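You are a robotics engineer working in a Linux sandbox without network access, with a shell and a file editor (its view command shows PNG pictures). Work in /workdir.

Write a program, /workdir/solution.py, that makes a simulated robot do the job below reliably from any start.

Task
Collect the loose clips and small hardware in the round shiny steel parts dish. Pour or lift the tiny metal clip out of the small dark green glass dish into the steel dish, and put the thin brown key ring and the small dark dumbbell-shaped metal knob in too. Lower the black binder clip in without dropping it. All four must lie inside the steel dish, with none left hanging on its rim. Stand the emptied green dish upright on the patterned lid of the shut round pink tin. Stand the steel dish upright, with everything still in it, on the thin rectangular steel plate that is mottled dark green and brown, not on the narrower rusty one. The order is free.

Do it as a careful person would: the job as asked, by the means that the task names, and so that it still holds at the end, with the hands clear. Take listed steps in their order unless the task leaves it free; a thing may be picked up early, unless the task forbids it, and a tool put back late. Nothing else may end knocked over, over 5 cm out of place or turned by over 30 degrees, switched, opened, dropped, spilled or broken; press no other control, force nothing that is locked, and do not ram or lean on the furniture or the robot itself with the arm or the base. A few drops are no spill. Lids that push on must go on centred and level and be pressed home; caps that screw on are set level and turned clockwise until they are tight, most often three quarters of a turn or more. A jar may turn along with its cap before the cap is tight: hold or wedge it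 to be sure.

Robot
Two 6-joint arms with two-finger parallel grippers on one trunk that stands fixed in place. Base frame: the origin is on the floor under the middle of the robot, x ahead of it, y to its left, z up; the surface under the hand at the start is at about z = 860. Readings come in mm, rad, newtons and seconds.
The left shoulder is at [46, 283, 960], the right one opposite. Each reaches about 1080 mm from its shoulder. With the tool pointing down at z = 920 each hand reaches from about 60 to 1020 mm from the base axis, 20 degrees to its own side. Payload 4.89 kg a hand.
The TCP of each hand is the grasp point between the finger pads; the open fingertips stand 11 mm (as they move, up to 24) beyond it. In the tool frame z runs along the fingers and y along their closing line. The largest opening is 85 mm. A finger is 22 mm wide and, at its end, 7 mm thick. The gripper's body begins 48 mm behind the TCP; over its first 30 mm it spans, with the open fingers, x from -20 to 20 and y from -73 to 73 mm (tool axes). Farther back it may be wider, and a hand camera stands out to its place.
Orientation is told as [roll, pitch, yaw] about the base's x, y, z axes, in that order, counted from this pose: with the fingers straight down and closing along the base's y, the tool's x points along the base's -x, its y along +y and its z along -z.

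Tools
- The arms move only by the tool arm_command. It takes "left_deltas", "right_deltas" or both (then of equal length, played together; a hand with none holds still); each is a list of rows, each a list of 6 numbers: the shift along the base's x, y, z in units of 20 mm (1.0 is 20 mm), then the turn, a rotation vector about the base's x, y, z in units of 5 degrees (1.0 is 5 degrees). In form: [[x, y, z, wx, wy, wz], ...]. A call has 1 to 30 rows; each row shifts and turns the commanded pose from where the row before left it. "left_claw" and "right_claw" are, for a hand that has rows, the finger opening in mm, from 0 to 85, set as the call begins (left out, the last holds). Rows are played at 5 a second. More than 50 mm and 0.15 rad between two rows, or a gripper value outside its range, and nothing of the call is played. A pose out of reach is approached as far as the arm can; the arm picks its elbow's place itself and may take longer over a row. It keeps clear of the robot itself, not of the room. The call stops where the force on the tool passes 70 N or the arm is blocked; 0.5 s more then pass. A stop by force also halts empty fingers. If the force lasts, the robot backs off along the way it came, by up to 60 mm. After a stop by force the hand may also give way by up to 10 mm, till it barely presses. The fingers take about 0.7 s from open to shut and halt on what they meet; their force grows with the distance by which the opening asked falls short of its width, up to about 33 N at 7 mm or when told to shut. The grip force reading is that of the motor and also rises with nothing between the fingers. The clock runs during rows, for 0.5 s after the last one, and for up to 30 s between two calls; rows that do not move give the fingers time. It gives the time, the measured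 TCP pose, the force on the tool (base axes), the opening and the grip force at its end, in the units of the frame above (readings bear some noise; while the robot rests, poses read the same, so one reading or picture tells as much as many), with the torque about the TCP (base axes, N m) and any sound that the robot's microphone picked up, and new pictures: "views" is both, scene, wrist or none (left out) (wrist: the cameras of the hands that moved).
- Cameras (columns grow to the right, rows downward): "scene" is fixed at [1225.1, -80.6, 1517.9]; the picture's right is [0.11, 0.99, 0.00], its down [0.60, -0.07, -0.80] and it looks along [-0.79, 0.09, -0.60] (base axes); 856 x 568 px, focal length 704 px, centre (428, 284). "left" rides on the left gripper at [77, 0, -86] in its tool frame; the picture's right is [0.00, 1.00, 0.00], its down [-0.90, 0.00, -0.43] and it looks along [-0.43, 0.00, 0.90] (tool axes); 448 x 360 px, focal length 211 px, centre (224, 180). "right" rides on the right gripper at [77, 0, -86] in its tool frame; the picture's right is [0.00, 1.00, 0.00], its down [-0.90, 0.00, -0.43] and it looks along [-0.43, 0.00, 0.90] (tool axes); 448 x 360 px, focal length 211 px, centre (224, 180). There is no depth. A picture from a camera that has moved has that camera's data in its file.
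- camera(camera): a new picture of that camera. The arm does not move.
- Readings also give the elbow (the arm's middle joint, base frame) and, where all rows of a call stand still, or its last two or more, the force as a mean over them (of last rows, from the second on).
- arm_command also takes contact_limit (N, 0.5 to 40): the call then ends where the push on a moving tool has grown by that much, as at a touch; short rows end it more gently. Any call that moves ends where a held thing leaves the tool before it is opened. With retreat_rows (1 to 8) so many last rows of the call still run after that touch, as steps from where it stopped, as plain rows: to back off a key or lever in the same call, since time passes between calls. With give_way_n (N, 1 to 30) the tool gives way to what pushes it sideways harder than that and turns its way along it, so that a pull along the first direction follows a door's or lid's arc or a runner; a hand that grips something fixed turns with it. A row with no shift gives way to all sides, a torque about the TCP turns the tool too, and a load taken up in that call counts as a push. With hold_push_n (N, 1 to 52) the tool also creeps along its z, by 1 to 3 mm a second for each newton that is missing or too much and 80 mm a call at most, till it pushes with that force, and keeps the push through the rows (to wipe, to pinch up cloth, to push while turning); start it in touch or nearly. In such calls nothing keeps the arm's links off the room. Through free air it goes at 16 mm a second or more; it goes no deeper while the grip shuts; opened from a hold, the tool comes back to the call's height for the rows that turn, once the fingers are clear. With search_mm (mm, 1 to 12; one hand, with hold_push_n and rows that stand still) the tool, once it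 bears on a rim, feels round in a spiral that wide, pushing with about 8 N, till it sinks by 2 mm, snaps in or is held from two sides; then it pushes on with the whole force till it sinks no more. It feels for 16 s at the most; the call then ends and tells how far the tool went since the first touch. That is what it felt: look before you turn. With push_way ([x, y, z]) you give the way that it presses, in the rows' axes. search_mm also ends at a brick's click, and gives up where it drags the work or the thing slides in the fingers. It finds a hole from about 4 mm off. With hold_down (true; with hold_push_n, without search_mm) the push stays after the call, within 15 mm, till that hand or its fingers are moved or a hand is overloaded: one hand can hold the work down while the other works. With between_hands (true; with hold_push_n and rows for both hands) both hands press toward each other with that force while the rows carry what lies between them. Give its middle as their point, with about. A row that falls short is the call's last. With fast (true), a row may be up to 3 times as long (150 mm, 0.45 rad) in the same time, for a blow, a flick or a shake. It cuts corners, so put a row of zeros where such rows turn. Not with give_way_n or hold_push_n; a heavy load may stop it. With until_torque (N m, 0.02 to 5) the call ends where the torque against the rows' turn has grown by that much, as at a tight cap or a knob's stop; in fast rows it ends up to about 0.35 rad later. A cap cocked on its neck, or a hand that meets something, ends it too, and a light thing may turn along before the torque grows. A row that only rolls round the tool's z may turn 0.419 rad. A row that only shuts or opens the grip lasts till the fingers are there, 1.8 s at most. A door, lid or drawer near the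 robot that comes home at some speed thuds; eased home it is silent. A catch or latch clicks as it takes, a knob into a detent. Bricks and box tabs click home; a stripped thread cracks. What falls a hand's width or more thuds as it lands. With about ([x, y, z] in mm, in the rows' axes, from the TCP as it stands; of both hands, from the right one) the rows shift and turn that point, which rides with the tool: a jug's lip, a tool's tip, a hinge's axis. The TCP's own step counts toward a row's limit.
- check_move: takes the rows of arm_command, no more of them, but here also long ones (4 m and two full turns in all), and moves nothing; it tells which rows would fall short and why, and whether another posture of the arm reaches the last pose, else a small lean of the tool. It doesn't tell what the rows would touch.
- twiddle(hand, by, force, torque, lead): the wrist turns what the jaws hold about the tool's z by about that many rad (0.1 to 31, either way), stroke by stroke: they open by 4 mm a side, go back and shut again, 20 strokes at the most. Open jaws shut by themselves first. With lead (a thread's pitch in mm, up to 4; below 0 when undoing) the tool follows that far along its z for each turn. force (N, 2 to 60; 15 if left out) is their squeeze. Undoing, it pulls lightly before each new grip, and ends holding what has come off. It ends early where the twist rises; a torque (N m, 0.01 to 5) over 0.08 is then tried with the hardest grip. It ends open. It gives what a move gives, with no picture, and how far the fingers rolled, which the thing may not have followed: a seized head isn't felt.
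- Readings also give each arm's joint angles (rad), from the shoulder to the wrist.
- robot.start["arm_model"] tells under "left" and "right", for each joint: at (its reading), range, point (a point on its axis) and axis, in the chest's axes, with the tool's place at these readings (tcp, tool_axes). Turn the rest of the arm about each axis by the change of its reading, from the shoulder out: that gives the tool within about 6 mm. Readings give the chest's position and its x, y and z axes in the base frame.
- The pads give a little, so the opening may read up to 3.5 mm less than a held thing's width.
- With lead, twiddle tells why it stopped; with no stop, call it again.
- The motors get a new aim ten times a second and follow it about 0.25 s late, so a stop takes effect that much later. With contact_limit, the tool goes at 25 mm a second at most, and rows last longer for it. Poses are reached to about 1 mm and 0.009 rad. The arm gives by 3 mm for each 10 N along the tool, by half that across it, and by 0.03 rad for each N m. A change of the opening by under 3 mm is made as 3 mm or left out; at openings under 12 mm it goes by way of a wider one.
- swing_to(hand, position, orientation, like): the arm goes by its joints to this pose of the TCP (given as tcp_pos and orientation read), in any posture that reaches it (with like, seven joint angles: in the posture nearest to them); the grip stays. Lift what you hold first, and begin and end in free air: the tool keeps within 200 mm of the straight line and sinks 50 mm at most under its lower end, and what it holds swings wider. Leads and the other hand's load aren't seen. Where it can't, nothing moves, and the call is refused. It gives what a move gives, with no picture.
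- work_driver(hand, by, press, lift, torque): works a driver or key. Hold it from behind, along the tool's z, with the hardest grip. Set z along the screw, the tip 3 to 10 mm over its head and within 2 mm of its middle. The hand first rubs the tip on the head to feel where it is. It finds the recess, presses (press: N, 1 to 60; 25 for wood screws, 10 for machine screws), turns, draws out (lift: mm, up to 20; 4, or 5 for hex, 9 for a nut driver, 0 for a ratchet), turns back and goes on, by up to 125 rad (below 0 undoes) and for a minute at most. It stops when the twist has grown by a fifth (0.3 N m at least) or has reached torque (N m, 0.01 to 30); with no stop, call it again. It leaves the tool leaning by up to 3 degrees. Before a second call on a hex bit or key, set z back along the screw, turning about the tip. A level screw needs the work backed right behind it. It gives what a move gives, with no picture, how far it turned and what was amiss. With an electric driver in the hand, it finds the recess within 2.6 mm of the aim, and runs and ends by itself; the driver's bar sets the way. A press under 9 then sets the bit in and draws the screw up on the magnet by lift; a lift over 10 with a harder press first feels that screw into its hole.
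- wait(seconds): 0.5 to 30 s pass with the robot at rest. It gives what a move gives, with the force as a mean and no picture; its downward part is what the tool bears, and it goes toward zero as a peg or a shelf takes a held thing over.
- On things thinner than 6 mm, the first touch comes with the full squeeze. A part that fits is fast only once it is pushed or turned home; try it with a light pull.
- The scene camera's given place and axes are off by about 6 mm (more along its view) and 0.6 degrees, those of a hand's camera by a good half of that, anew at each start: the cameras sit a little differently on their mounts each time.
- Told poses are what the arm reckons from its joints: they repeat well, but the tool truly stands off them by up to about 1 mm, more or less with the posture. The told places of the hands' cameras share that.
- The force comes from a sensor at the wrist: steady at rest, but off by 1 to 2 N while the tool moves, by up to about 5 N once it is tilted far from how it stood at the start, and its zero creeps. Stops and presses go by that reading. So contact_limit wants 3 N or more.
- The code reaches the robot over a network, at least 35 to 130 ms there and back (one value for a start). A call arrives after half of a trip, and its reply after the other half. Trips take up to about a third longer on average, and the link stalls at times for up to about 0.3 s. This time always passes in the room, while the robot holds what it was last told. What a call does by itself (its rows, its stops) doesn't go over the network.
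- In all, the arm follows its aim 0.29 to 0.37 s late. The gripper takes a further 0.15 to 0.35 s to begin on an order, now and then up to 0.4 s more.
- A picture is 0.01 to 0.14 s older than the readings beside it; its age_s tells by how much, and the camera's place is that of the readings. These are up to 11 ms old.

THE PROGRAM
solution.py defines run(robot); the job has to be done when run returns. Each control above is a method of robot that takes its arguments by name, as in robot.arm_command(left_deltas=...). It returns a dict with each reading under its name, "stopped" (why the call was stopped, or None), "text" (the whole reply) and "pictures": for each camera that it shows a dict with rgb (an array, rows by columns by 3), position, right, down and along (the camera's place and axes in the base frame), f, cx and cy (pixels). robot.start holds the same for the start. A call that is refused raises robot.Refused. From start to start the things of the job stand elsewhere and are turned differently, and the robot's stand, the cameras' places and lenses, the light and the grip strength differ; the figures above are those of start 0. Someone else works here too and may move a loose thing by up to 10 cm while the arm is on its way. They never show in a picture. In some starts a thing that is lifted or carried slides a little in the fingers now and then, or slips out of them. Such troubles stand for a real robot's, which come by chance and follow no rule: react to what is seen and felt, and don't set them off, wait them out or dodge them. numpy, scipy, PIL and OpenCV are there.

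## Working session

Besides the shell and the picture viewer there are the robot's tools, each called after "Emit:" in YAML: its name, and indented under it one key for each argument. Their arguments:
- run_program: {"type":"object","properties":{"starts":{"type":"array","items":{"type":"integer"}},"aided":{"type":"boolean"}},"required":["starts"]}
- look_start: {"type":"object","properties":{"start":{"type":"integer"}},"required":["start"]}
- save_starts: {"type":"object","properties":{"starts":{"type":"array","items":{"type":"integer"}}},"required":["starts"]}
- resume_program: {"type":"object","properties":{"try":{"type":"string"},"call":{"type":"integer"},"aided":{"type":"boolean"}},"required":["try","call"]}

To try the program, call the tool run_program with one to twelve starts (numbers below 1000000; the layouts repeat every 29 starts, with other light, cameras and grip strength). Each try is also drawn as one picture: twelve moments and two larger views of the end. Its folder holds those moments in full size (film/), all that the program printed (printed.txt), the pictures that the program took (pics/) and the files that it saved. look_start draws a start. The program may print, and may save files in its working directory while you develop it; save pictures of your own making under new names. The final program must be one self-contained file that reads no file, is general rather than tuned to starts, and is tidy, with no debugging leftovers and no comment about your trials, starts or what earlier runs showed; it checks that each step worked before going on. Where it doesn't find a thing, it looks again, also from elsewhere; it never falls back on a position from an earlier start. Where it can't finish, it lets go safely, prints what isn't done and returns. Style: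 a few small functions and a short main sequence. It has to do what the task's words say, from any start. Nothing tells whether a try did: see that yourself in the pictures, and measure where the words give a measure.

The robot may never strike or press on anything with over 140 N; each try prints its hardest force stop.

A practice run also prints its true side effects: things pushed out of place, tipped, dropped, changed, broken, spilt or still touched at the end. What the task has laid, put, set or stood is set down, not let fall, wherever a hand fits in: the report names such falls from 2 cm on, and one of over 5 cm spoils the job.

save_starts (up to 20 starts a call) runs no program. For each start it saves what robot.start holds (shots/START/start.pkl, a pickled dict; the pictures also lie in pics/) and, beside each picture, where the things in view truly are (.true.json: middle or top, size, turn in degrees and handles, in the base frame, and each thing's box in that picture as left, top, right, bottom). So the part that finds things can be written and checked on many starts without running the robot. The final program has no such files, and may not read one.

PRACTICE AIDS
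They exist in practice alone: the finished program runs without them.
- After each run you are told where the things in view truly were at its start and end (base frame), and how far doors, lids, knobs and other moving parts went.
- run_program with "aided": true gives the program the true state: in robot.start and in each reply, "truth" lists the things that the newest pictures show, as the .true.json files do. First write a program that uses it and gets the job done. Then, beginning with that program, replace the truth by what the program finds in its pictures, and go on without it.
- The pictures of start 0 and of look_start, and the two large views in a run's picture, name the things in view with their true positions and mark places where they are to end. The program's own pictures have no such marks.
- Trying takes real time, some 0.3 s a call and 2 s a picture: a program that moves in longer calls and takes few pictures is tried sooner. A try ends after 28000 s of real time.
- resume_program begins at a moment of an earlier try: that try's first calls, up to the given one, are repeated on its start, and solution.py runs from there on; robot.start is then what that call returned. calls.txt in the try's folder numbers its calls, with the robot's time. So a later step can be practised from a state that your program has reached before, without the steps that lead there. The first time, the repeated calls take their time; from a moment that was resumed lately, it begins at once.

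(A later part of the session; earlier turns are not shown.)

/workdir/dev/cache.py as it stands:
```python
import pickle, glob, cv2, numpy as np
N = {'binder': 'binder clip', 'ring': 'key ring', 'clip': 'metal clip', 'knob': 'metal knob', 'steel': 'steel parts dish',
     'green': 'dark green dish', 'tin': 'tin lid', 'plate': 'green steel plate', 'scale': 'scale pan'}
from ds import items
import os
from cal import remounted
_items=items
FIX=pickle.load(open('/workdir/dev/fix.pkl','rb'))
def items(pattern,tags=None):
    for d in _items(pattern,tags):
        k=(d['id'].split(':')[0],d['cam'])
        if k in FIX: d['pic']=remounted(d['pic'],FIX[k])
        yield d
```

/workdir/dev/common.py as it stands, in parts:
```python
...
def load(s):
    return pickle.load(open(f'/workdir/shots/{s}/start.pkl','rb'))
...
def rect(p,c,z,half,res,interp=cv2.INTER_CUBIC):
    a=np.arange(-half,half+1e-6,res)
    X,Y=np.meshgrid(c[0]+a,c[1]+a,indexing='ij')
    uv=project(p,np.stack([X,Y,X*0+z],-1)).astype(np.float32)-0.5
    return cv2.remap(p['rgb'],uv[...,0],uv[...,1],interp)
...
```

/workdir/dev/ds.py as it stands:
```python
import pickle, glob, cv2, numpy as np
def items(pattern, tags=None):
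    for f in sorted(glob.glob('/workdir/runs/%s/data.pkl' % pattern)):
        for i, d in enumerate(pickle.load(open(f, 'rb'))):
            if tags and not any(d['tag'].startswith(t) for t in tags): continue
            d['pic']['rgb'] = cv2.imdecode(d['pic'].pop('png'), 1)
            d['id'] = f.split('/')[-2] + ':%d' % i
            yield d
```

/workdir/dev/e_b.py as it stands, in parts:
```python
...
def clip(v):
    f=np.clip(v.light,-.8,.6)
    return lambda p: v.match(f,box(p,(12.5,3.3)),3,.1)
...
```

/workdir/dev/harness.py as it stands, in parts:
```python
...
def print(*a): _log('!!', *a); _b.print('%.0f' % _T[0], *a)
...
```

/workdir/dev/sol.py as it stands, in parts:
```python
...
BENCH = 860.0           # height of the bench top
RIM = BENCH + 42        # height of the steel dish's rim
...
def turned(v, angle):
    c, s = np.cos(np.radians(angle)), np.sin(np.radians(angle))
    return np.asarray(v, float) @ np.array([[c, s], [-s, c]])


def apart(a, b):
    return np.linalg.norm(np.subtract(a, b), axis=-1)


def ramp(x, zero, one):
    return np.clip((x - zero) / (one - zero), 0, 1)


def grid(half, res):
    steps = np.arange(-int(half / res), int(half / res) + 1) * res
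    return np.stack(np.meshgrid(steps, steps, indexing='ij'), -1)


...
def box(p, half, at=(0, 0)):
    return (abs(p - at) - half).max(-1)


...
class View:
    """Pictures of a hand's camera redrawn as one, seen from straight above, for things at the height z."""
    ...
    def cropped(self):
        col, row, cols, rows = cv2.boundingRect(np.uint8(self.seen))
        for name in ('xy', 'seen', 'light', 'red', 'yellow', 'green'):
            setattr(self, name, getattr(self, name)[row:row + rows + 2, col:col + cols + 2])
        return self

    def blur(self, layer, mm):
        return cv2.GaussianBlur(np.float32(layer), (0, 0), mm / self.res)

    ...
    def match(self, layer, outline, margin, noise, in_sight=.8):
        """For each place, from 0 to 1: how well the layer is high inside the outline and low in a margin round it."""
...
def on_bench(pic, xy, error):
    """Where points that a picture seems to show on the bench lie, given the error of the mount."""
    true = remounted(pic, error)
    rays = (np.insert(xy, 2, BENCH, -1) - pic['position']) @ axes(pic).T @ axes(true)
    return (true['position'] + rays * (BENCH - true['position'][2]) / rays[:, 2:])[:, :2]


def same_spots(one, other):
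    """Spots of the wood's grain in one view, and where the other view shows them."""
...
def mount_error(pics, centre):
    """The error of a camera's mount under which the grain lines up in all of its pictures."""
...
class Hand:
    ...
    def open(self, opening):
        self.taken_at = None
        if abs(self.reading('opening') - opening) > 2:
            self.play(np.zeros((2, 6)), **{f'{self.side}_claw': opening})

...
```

View /workdir/dev/a.png

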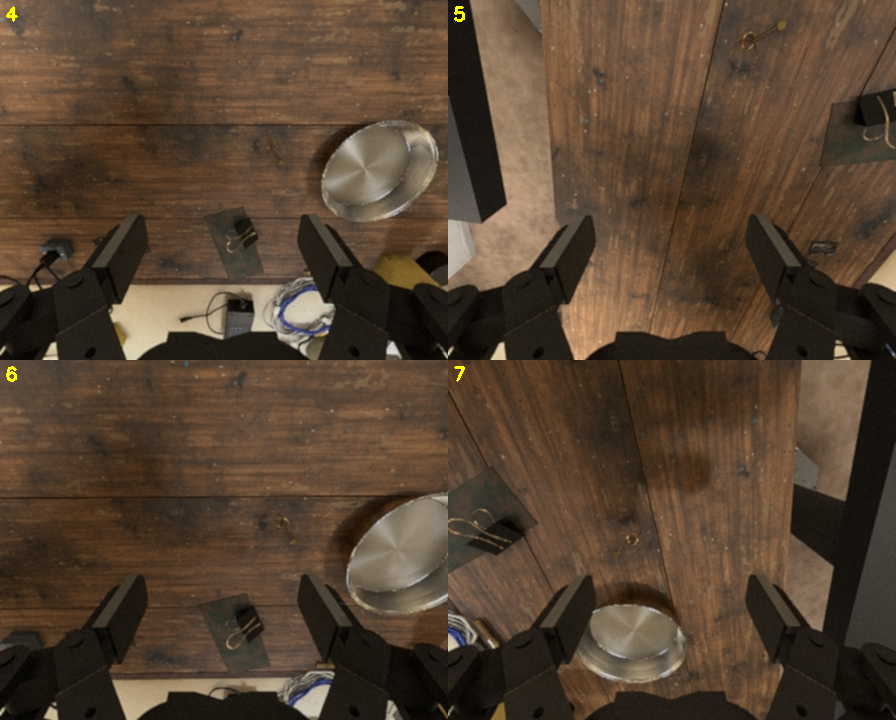

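View /workdir/dev/b.png

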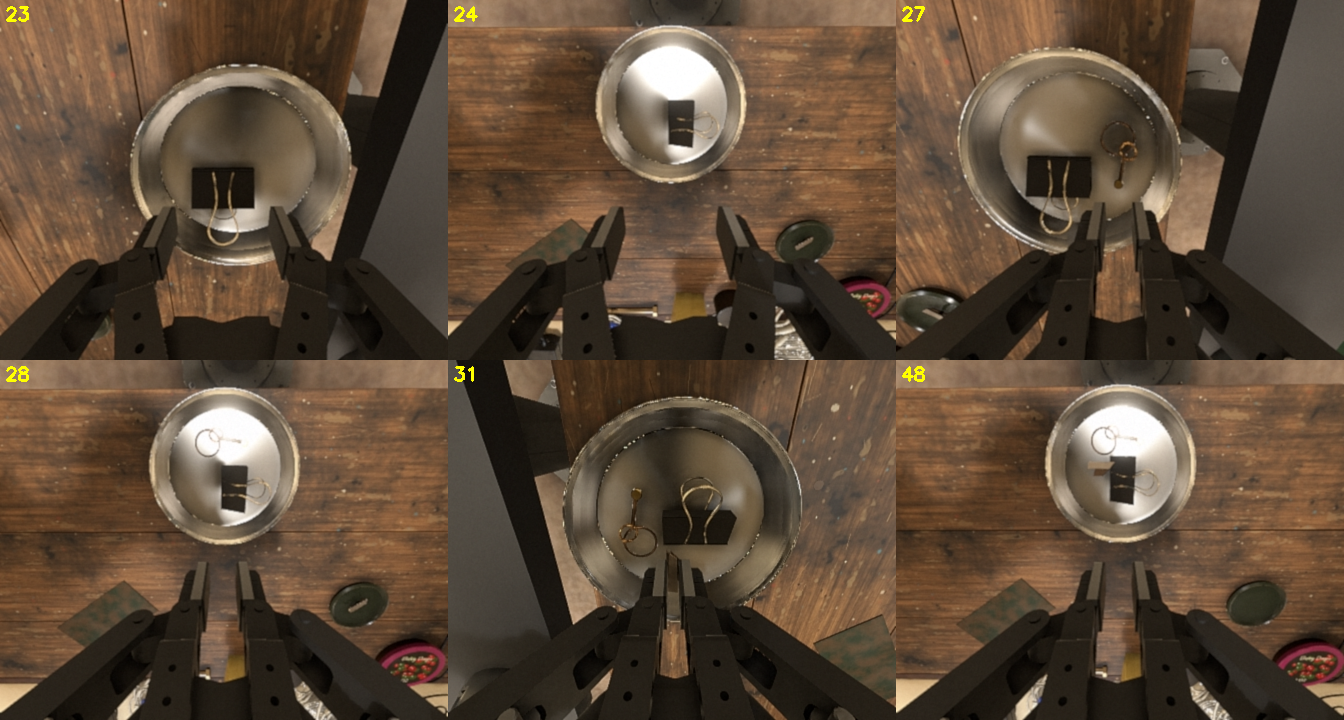

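```bash
cd /workdir/dev; cat > e_j.py <<'E'
from ds import *
from sol import *
import glob,sys
np.set_printoptions(precision=2,suppress=True,linewidth=200)
for f in sorted(glob.glob('/workdir/runs/*/data.pkl')):
    run=f.split('/')[-2]
    if run<'009' or run.startswith('012'): continue
    its=[]
    for d in items(run):
        its.append(d)
        if len(its)==8: break
    for k,y in ((0,300),(4,-300)):
        pics=[d['pic'] for d in its[k:k+4]]; centre=np.array([450.,y])
        e=mount_error(pics,centre)
        views=[(p,View([p],centre,260,BENCH,1.0)) for p in pics]
        pairs=[(p,q,same_spots(a,b)) for (p,a),(q,b) in combinations(views,2)]
        g=[apart(on_bench(p,xy[:,0],e),on_bench(q,xy[:,1],e)) for p,q,xy in pairs]
        print(run,y,e,' '.join('%d/%d'%((x<1.5).sum(),len(x)) for x in g))
E
python e_j.py
```

```text
009_start49 300 [-1.37 -1.03  4.14  0.01 -0.23  0.08] 79/80 80/80 79/80 72/72 77/80 74/74
009_start49 -300 [-0.08  1.41 -3.21  0.05  0.64 -0.81] 79/80 80/80 80/80 80/80 75/78 79/80
009_start50 300 [ 4.1  -2.16  2.16 -0.03  0.14 -0.08] 78/80 79/80 80/80 68/68 79/80 65/66
009_start50 -300 [ 0.2  -1.21 -1.69 -0.01  0.04 -0.39] 80/80 79/80 80/80 66/66 80/80 69/69
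010_start31 300 [ 1.3   1.4  -7.17  0.1  -0.31  0.27] 80/80 79/80 79/80 79/80 80/80 80/80
010_start31 -300 [-1.94 -2.95  2.13  0.47 -0.29 -0.23] 80/80 78/78 67/68 68/68 80/80 62/62
010_start33 300 [-0.05  3.21 -1.33  0.08 -0.09  0.18] 79/79 77/77 79/80 74/75 79/80 79/79
010_start33 -300 [ 0.74  0.22  0.45 -0.15  0.42 -0.43] 80/80 80/80 78/80 56/56 79/80 51/52
010_start54 300 [-2.26  2.25 -5.69 -0.16  0.21 -0.26] 76/79 79/80 80/80 79/80 79/80 79/80
010_start54 -300 [2.42 1.36 0.39 0.04 0.16 0.11] 80/80 79/79 80/80 69/69 80/80 74/74
011_start51 300 [-0.68 -2.06 -1.9   0.47 -0.06  0.03] 79/80 80/80 80/80 80/80 79/80 80/80
011_start51 -300 [-3.46  0.43  2.11  0.03 -0.34 -0.02] 80/80 80/80 80/80 80/80 77/78 80/80
011_start52 300 [-0.01 -4.   -0.46 -0.24  0.11 -0.06] 79/80 79/80 80/80 80/80 80/80 79/79
011_start52 -300 [-1.88  3.7  -4.45 -0.78 -0.02 -0.31] 79/80 79/80 80/80 79/80 77/80 74/74
011_start53 300 [ 0.67  1.88  1.67 -0.21 -0.14  0.17] 77/80 79/80 79/80 79/80 76/80 79/80
011_start53 -300 [-4.26 -0.21 -5.6  -0.03  0.01  0.08] 77/78 79/80 71/71 65/65 79/80 60/60
011_start55 300 [ 1.38 -1.68  0.91 -0.29 -0.1  -0.12] 79/80 79/80 80/80 55/55 80/80 61/61
011_start55 -300 [ 3.4  -1.13  6.18 -0.09 -0.2  -0.22] 80/80 80/80 80/80 72/72 80/80 66/66
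013_start56 300 [ 3.27 -1.63 -1.23  0.09 -0.06  0.82] 78/80 79/80 80/80 79/80 77/80 79/80
013_start56 -300 [ 1.88  1.69  1.38 -0.26  2.48 -5.58] 80/80 80/80 80/80 80/80 80/80 78/78
013_start57 300 [ 0.52 -0.46  1.23  0.   -0.1  -0.09] 80/80 79/80 80/80 80/80 80/80 80/80
013_start57 -300 [ 1.92 -1.68  7.02 -0.15  0.11 -0.07] 80/80 80/80 80/80 80/80 79/80 79/80
013_start58 300 [-0.75  1.12  3.41 -0.2   0.16  0.14] 79/80 80/80 80/80 74/80 79/80 77/79
013_start58 -300 [ 0.81 -1.38  3.44  0.11 -0.27 -0.05] 79/79 78/79 78/79 80/80 80/80 80/80
013_start80 300 [-0.59 -0.9  -4.39  0.24 -0.19  0.11] 78/79 80/80 80/80 74/74 80/80 73/73
013_start80 -300 [ 1.14  1.25 10.97 -0.43 -0.07 -0.12] 80/80 80/80 80/80 80/80 80/80 78/79
014_start100 300 [-2.61  0.99 -0.14  0.26 -0.06 -0.01] 79/79 80/80 79/80 78/80 77/80 80/80
014_start100 -300 [ 1.36 -2.41 -4.45  0.15  0.14 -0.13] 80/80 80/80 80/80 74/74 80/80 80/80
014_start101 300 [-0.64 -2.71  0.04 -0.11  0.02  0.27] 79/80 80/80 80/80 77/77 80/80 66/66
014_start101 -300 [ 2.88 -0.45  0.48  0.3   1.3  -2.59] 80/80 80/80 80/80 66/66 77/79 76/76
014_start102 300 [ 2.85  2.92  1.41 -0.03 -0.18  0.09] 77/78 80/80 79/80 75/75 78/79 75/76
014_start102 -300 [-0.31  4.95  1.16 -0.19 -0.02 -0.06] 80/80 79/79 80/80 78/79 79/80 77/80
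014_start103 300 [-0.63  0.96 -4.5  -0.13 -0.19  0.18] 77/80 80/80 80/80 80/80 80/80 80/80
014_start103 -300 [ 0.39  0.59 -5.65 -0.24 -0.25  0.35] 80/80 77/78 80/80 79/79 80/80 78/78
014_start104 300 [-0.89  0.1   0.1  -0.38 -0.07  0.11] 79/79 80/80 80/80 78/78 80/80 80/80
014_start104 -300 [ 1.71  3.04  0.54 -0.11 -0.06 -0.01] 80/80 79/80 80/80 78/78 78/80 72/72
014_start105 300 [ 3.52 -0.74 -1.17 -0.26  0.13  0.29] 78/80 80/80 76/80 76/80 78/80 79/80
014_start105 -300 [ 0.98 -0.56 -6.26  0.04 -0.24 -0.36] 80/80 80/80 80/80 80/80 80/80 80/80
014_start106 300 [ 0.83  2.16 -4.7  -0.51  0.13  0.09] 79/80 80/80 80/80 80/80 80/80 80/80
014_start106 -300 [-0.47  2.73  4.54 -0.17 -0.34  0.04] 80/80 78/79 80/80 80/80 79/80 80/80
014_start107 300 [-1.8   3.72  0.75  0.01 -0.02  0.49] 79/80 80/80 80/80 74/74 70/80 74/80
014_start107 -300 [-1.52  2.62  1.29  0.16 -0.78  0.06] 79/80 71/80 80/80 80/80 64/79 80/80
014_start108 300 [ 3.35  1.43  0.41 -0.12  0.01 -0.16] 80/80 79/80 80/80 75/76 78/80 75/76
014_start108 -300 [ 0.57 -0.38 -0.84 -0.11  0.1  -0.12] 80/80 80/80 79/80 70/70 80/80 67/67
014_start109 300 [-2.3   4.26 -4.44 -0.42 -0.35 -0.03] 79/80 80/80 80/80 61/61 75/78 79/80
014_start109 -300 [  8.94   2.47   3.31   0.02   7.62 -16.51] 80/80 78/79 77/77 80/80 74/77 77/79
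```

```bash
cd /workdir/dev; for r in 80 56 57 58; do echo == $r; ./show 013_start$r 0 9999 | grep -E 'DROP|locate metal clip|!!.*metal clip' | cut -c1-135; done; ./show 013_start80 1270 1310 | grep call
```

```text
== 80
 101.4 DROP at 0.78 [ 579.4 -115.9  929.8]
1244.0   locate metal clip r 100 at [600. 200.] -> 0.91 [597.5 197.3] 132 | true [600.0, 200.0, 868.0] 90.0 pic 251
1263.0 DROP at 0.76 [ 578.4 -133.1  934.4]
1266.4 !! Could not put the metal clip in the steel dish: it slipped out of the fingers
1276.4   locate metal clip r 100 at [ 578. -133.] -> 0.57 [ 668.3 -175.1] 0 | true [630.0, -139.0, 864.0] 100.0 pic 253
1278.9   locate metal clip r 100 at [ 668. -175.] -> 0.63 [ 758.3 -215.6] 0 | true [630.0, -139.0, 864.0] 100.0 pic 254
1280.4   locate metal clip r 100 at [ 758. -216.] -> 0.58 [ 807.8 -278.6] 90 | true [630.0, -139.0, 864.0] 100.0 pic 255
1283.7   locate metal clip r 100 at [ 488. -133.] -> 0.47 [ 474.8 -181.1] 90 | true [630.0, -139.0, 864.0] 100.0 pic 256
1285.4   locate metal clip r 100 at [578. -43.] -> 0.49 [656.3 -38.6] 0 | true [630.0, -139.0, 864.0] 100.0 pic 257
1286.8   locate metal clip r 100 at [656. -39.] -> 0.54 [737.3 -89.6] 90 | true [630.0, -139.0, 864.0] 100.0 pic 258
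1288.4   locate metal clip r 100 at [737. -90.] -> 0.70 [761.3 -46.1] 90 | true [630.0, -139.0, 864.0] 100.0 pic 259
1289.9   locate metal clip r 100 at [ 668. -133.] -> 0.54 [ 738.8 -107.6] 90 | true [630.0, -139.0, 864.0] 100.0 pic 260
1291.3   locate metal clip r 100 at [ 739. -108.] -> 0.73 [762.8 -46.1] 90 | true [630.0, -139.0, 864.0] 100.0 pic 261
1292.7   locate metal clip r 100 at [763. -46.] -> 0.67 [762.8 -46.1] 90 | true [630.0, -139.0, 864.0] 100.0 pic 262
1307.9 !! Could not put the metal clip in the steel dish: the fingers did not shut on it
1314.9   locate metal clip r 100 at [763. -46.] -> 0.69 [762.8 -46.1] 90 | true [630.0, -139.0, 864.0] 100.0 pic 264
1327.9 !! Could not put the metal clip in the steel dish: the fingers did not shut on it
1335.0   locate metal clip r 100 at [763. -46.] -> 0.68 [762.8 -47.6] 90 | true [630.0, -139.0, 864.0] 100.0 pic 266
1348.4 !! Could not put the metal clip in the steel dish: the fingers did not shut on it
1381.5 DROP at 0.00 [765.3 152.9 933. ]
1433.7 !! Not done: put the binder clip in the steel dish; put the key ring in the steel dish; put the metal clip in the steel dish; st
== 56
 104.9 DROP at 0.79 [423.9 -62.3 928.9]
 174.8 DROP at 0.57 [328.3 -40.  931.9]
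 252.8   locate metal clip r 100 at [550. 198.] -> 0.89 [547.5 197. ] 132 | true [550.0, 200.0, 868.0] 90.0 pic 34
 270.3 DROP at 0.63 [430.   75.2 934.2]
 273.6 !! Could not put the metal clip in the steel dish: it slipped out of the fingers
 278.3   locate metal clip r 100 at [430.  75.] -> 0.53 [499.   66.2] 90 | true [422.0, 76.0, 863.0] 87.0 pic 36
 279.6   locate metal clip r 100 at [499.  66.] -> 0.49 [565.    3.2] 84 | true [422.0, 76.0, 863.0] 87.0 pic 37
 281.4   locate metal clip r 100 at [565.   3.] -> 0.48 [532.   88.7] 96 | true [422.0, 76.0, 863.0] 87.0 pic 38
 283.6   locate metal clip r 100 at [340.  75.] -> 0.60 [298.  112.7] 84 | true [422.0, 76.0, 863.0] 87.0 pic 39
 285.0   locate metal clip r 100 at [298. 113.] -> 0.59 [253.   99.2] 96 | true [422.0, 76.0, 863.0] 87.0 pic 40
 286.3   locate metal clip r 100 at [253.  99.] -> 0.60 [274.  105.2] 90 | true [422.0, 76.0, 863.0] 87.0 pic 41
 288.4   locate metal clip r 100 at [430. 165.] -> 0.55 [383.5 171.2] 90 | true [422.0, 76.0, 863.0] 87.0 pic 42
 289.7   locate metal clip r 100 at [384. 171.] -> 0.58 [301.  117.2] 84 | true [422.0, 76.0, 863.0] 87.0 pic 43
 291.2   locate metal clip r 100 at [301. 117.] -> 0.60 [296.5 112.7] 84 | true [422.0, 76.0, 863.0] 87.0 pic 44
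 293.2   locate metal clip r 100 at [520.  75.] -> 0.50 [544.  169.7] 174 | true [422.0, 76.0, 863.0] 87.0 pic 45
 294.7   locate metal clip r 100 at [544. 170.] -> 0.48 [532.   97.7] 96 | true [422.0, 76.0, 863.0] 87.0 pic 46
 301.1   locate metal clip r 100 at [430. -15.] -> 0.51 [433.   79.7] 126 | true [422.0, 76.0, 863.0] 87.0 pic 47
 307.1   locate metal clip r 100 at [433.  80.] -> 0.53 [383.5 165.2] 90 | true [422.0, 76.0, 863.0] 87.0 pic 48
 308.6   locate metal clip r 100 at [384. 165.] -> 0.58 [301.  117.2] 84 | true [422.0, 76.0, 863.0] 87.0 pic 49
 308.6 !! Could not put the metal clip in the steel dish: the metal clip was not found
 311.5   locate metal clip r 100 at [430.  75.] -> 0.52 [499.   67.7] 90 | true [422.0, 76.0, 863.0] 87.0 pic 51
 312.8   locate metal clip r 100 at [499.  68.] -> 0.51 [565.    3.2] 84 | true [422.0, 76.0, 863.0] 87.0 pic 52
 314.4   locate metal clip r 100 at [565.   3.] -> 0.49 [532.   88.7] 96 | true [422.0, 76.0, 863.0] 87.0 pic 53
 316.5   locate metal clip r 100 at [340.  75.] -> 0.59 [298.  112.7] 84 | true [422.0, 76.0, 863.0] 87.0 pic 54
 317.8   locate metal clip r 100 at [298. 113.] -> 0.61 [253.   78.2] 84 | true [422.0, 76.0, 863.0] 87.0 pic 55
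 319.1   locate metal clip r 100 at [253.  78.] -> 0.65 [293.5 114.2] 84 | true [422.0, 76.0, 863.0] 87.0 pic 56
 321.2   locate metal clip r 100 at [430. 165.] -> 0.56 [383.5 171.2] 90 | true [422.0, 76.0, 863.0] 87.0 pic 57
 322.5   locate metal clip r 100 at [384. 171.] -> 0.58 [301.  117.2] 84 | true [422.0, 76.0, 863.0] 87.0 pic 58
 324.0   locate metal clip r 100 at [301. 117.] -> 0.60 [296.5 112.7] 84 | true [422.0, 76.0, 863.0] 87.0 pic 59
 326.0   locate metal clip r 100 at [520.  75.] -> 0.53 [547.  169.7] 0 | true [422.0, 76.0, 863.0] 87.0 pic 60
 327.5   locate metal clip r 100 at [547. 170.] -> 0.52 [575.5 219.2] 132 | true [422.0, 76.0, 863.0] 87.0 pic 61
 328.8   locate metal clip r 100 at [576. 219.] -> 0.73 [578.5 204.2] 102 | true [422.0, 76.0, 863.0] 87.0 pic 62
 338.3 !! Could not put the metal clip in the steel dish: the fingers did not come down beside it
 345.1   locate metal clip r 100 at [578. 204.] -> 0.74 [577.  208.7] 108 | true [422.0, 76.0, 863.0] 87.0 pic 64
 353.8 !! Could not put the metal clip in the steel dish: the fingers did not come down beside it
 388.7 DROP at 0.81 [451.6  29.7 934. ]
 815.8 !! Not done: put the key ring in the steel dish; put the metal clip in the steel dish; put the knob in the steel dish; stand the
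== 57
 111.4 DROP at 0.87 [401.7  65.4 928.8]
 215.3 DROP at 0.94 [323.1 116.3 931.6]
 232.1   locate metal clip r 100 at [549. 150.] -> 0.87 [547.5 148. ] 132 | true [550.0, 150.0, 868.0] 90.0 pic 32
 248.6 DROP at 0.47 [449.7 127.6 935.1]
 252.1 !! Could not put the metal clip in the steel dish: it slipped out of the fingers
 257.1   locate metal clip r 100 at [450. 128.] -> 0.75 [533.7 177.1] 30 | true [438.0, 132.0, 865.0] 174.0 pic 34
 258.7   locate metal clip r 100 at [534. 177.] -> 0.57 [581.7 153.1] 90 | true [438.0, 132.0, 865.0] 174.0 pic 35
 260.1   locate metal clip r 100 at [582. 153.] -> 0.73 [575.7 162.1] 114 | true [438.0, 132.0, 865.0] 174.0 pic 36
 279.3 !! Could not put the metal clip in the steel dish: the steel dish is out of sight
 365.7 !! Could not put the metal clip in the steel dish: the steel dish was not found
 461.2 !! Could not put the metal clip in the steel dish: the steel dish was not found
 812.8 !! Not done: put the metal clip in the steel dish; put the knob in the steel dish; stand the green dish on the tin; stand the st
== 58
  99.4 DROP at 0.28 [ 596.6 -180.2  928.6]
 190.9 DROP at 0.18 [ 490.2 -244.   931.9]
 238.2   locate metal clip r 100 at [549. 200.] -> 0.87 [547.5 197. ] 132 | true [550.0, 200.0, 868.0] 90.0 pic 34
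 254.4 DROP at 0.13 [519.5 164.2 935. ]
 257.8 !! Could not put the metal clip in the steel dish: it slipped out of the fingers
 271.3   locate metal clip r 100 at [520. 164.] -> 0.72 [498.6 146.5] 72 | true [502.0, 145.0, 863.0] 32.0 pic 36
 272.6   locate metal clip r 100 at [499. 146.] -> 0.69 [498.6 148. ] 78 | true [502.0, 145.0, 863.0] 32.0 pic 37
 341.9 DROP at 0.71 [464.2   6.8 932.7]
 415.4 DROP at 0.56 [623.2 312.8 926.3]
 483.7 DROP at 0.00 [ 338.5 -102.8  927.8]
1297.8   call 609 right [ 763.5  -46.2 1029.4] open 30.0 F [1.9, -0.7, 0.7] claw 30 
1303.8   call 612 right [763.  -45.5 883.9] open 30.0 F [2.1, -0.7, 2.0]  touch
1306.4   call 614 right [762.8 -46.  887. ] open 19.2 F [1.1, -0.7, 0.4] claw 0 
1307.9   call 615 right [762.8 -45.9 886.8] open 29.6 F [1.4, -1.0, 0.8] claw 30.0 
```

```bash
cd /workdir/dev; cat > t12.py <<'E'
from ev2 import *
from common import rect
g=lambda x: cv2.cvtColor(np.uint8(np.clip(x,0,255)),8)
cols=[]
for run,i,c in (('013_start57',32,None),('013_start57',34,None),('013_start58',37,None),('013_start56',47,None),('013_start80',260,None),('013_start57',36,(576,162)),('013_start80',262,(763,-46)),('013_start56',56,(293,114))):
    d=list(items(run))[i]; t=d['truth']['metal clip']; print(t); c=np.array(c or t['centre'][:2],float)
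    v=View([d['pic']],c,37,BENCH+9,.5)
    cols.append(np.vstack([rect(d['pic'],c,BENCH+9,37,.5)[...,::-1],g(v.light*100+128),g(v.red*400+128),g(v.yellow*400+128)]))
cv2.imwrite('a.png',np.hstack(cols))
E
python t12.py
```

```text
{'name': 'metal clip', 'centre': [550.0, 150.0, 868.0], 'size': [14.0, 25.0, 6.0], 'yaw': 90.0, 'tilt': 0, 'foot_top_z': [865.0, 871.0]}
{'name': 'metal clip', 'centre': [438.0, 132.0, 865.0], 'size': [14.0, 25.0, 6.0], 'yaw': 174.0, 'tilt': 180, 'foot_top_z': [862.0, 868.0]}
{'name': 'metal clip', 'centre': [502.0, 145.0, 863.0], 'size': [14.0, 25.0, 6.0], 'yaw': 32.0, 'tilt': 0, 'foot_top_z': [860.0, 866.0]}
{'name': 'metal clip', 'centre': [422.0, 76.0, 863.0], 'size': [14.0, 25.0, 6.0], 'yaw': 87.0, 'tilt': 0, 'foot_top_z': [860.0, 866.0]}
{'name': 'metal clip', 'centre': [630.0, -139.0, 864.0], 'size': [14.0, 25.0, 6.0], 'yaw': 100.0, 'tilt': 143, 'foot_top_z': [853.0, 874.0]}
{'name': 'metal clip', 'centre': [438.0, 132.0, 865.0], 'size': [14.0, 25.0, 6.0], 'yaw': 174.0, 'tilt': 180, 'foot_top_z': [862.0, 868.0]}
{'name': 'metal clip', 'centre': [630.0, -139.0, 864.0], 'size': [14.0, 25.0, 6.0], 'yaw': 100.0, 'tilt': 143, 'foot_top_z': [853.0, 874.0]}
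{'name': 'metal clip', 'centre': [422.0, 76.0, 863.0], 'size': [14.0, 25.0, 6.0], 'yaw': 87.0, 'tilt': 0, 'foot_top_z': [860.0, 866.0]}
```

View /workdir/dev/a.png

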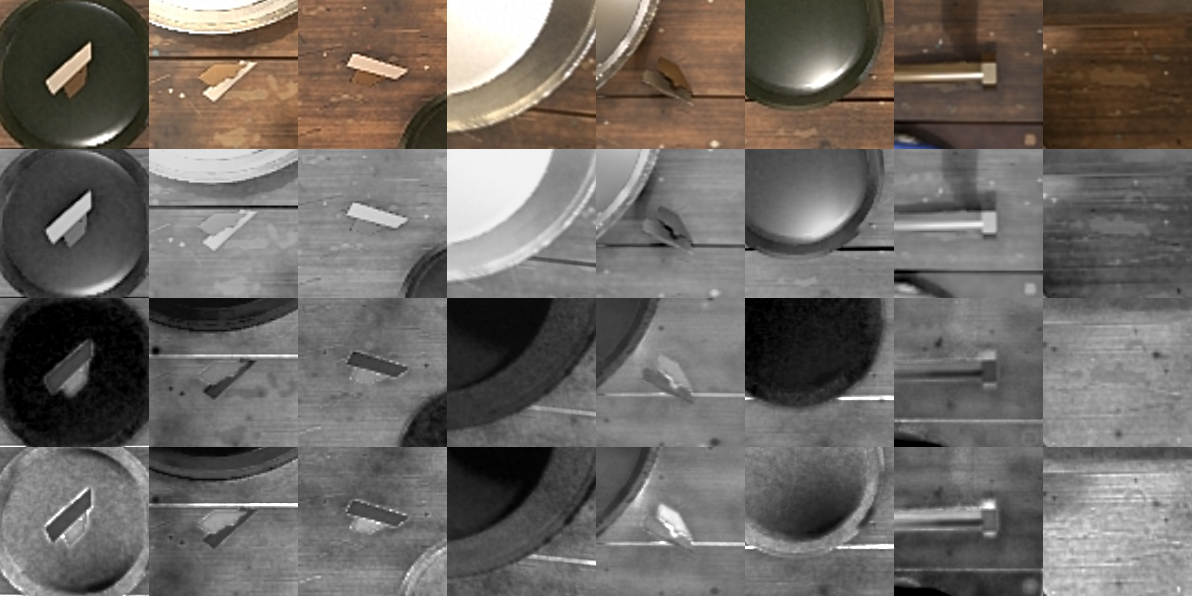

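```bash
cd /workdir/dev; cat > e_k.py <<'E'
from ev2 import *
import sys, pickle
cv2.setNumThreads(1)
part=int(sys.argv[1])
data=[]
for p in ('008*','009*','011*','013*','014*'):
    for d in items(p):
        if d['cam']=='scene' or d.get('held'): continue
        if d['id'].startswith('008'): ok=d['tag'] in ('over clip','over knob','over green','over tin')
        else: ok=any(c[0] in ('metal clip','green dish') and c[2]==100 for c in d['calls'])
        if ok: data.append(d)
data=data[part::2]
def variants(v):
    a=v.light.clip(-.8,.6)
    gate=ramp(v.yellow,-.02,-.1)*ramp(v.red,-.27,-.2)
    b=gate*ramp(v.light,-.2,.2)
    c=(v.light.clip(-.8,.6)-3*v.yellow.clip(-.2,.05))
    d=ramp(v.yellow,-.02,-.12)*ramp(v.light,-.2,.2)
    warm=ramp(v.blur(v.red,2),-.28,-.21)
    def score(p):
        o=box(p,(13.5,3.5)); sa=v.match(a,o,9,.1); sb=v.match(b,o,9,.1); sc=v.match(c,o,9,.15); sd=v.match(d,o,9,.1)
        return np.array([sa,sb,sc*warm,sd*warm,v.match(c,o,5,.15)*warm,np.minimum(sa,sd)*warm])
    return score
out=[]
for d in data:
    p=d['pic']; ctr=p['position'][:2]+p['along'][:2]*100; t=d['truth'].get('metal clip')
    calls=[c for c in d.get('calls',[]) if c[0]=='metal clip']
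    if t: c=np.array(t['centre'][:2]); on=t['centre'][2]<870 and apart(c,ctr)<50; kind='dish' if t['centre'][2]>867 else 'wood%d'%t['tilt']
    elif calls: c=calls[0][4][1]; on=True; kind='dish'
    else: continue
    sd=d['truth'].get('steel parts dish'); cov=[(np.array(sd['centre'][:2]),RIM,78),(np.array(sd['centre'][:2]),BENCH,62)] if sd else calls[0][3] if calls else []
    v=View([p],ctr,140+28,BENCH+12,1.5,cov).cropped(); f=variants(v)
    S=np.max([f(turned(grid(28,1.5),-a)) for a in range(0,180,12)],0)*(apart(v.xy,ctr)<140); dist=apart(v.xy,c)
    i=np.unravel_index((S[0]*(dist<10)).argmax(),dist.shape)
    out.append((d['id'],kind if on else None,(S*(dist<10)).max((1,2)),(S*(dist>22)).max((1,2)),[v.xy.reshape(-1,2)[(s*(dist>22)).argmax()] for s in S],(v.light[i],v.red[i],v.yellow[i])))
pickle.dump(out,open('k%d.pkl'%part,'wb'))
E
cat > r_k.py <<'E'
import pickle, numpy as np
np.set_printoptions(precision=2,suppress=True,linewidth=200)
o=pickle.load(open('k0.pkl','rb'))+pickle.load(open('k1.pkl','rb')); print(len(o))
T=np.array([x[2] for x in o if x[1]=='dish']); C=np.array([x[5] for x in o if x[1]=='dish']); print('dish',len(T),'min',T.min(0),'med',np.median(T,0),'colour min',C.min(0),'max',C.max(0))
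for x in o:
    if x[1] and x[1]!='dish': print(x[0],x[1],x[2],np.array(x[5]))
F=np.array([x[3] for x in o]); print('false max',F.max(0),'p95',np.percentile(F,95,0),'med',np.median(F,0))
for k in range(F.shape[1]): x=o[F[:,k].argmax()]; print(k,x[0],x[4][k])
E
(timeout 570 python e_k.py 0 > h0.txt 2>&1 &) ; timeout 570 python e_k.py 1 > h1.txt 2>&1; sleep 10; cat h0.txt h1.txt; python r_k.py
```

```text
151
dish 43 min [0.85 0.82 0.84 0.82 0.83 0.82] med [0.89 0.89 0.9  0.89 0.86 0.89] colour min [ 0.65 -0.18 -0.16] max [ 0.8  -0.14 -0.11]
013_start56:36 wood0 [0.22 0.23 0.26 0.25 0.27 0.19] [ 0.09 -0.04 -0.02]
013_start56:48 wood0 [0.24 0.24 0.24 0.27 0.27 0.18] [ 0.2  -0.05 -0.05]
013_start56:51 wood0 [0.22 0.25 0.26 0.28 0.26 0.17] [ 0.3  -0.08 -0.1 ]
013_start58:36 wood0 [0.69 0.51 0.68 0.7  0.68 0.69] [ 0.91 -0.18 -0.13]
013_start80:253 wood143 [0.23 0.18 0.2  0.18 0.26 0.18] [-0.13 -0.07 -0.05]
013_start57:34 wood180 [0.55 0.47 0.51 0.51 0.5  0.49] [ 0.79 -0.17 -0.16]
013_start58:37 wood0 [0.74 0.7  0.71 0.73 0.71 0.73] [ 0.76 -0.15 -0.13]
false max [0.81 0.81 0.71 0.78 0.69 0.68] p95 [0.72 0.76 0.68 0.76 0.63 0.67] med [0.66 0.7  0.63 0.7  0.54 0.64]
0 013_start58:53 [604.08 251.54]
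1 008_start41:27 [669.23 271.1 ]
2 008_start41:27 [666.23 272.6 ]
3 008_start41:27 [669.23 271.1 ]
4 008_start41:27 [669.23 271.1 ]
5 008_start36:29 [632.56 373.97]
```

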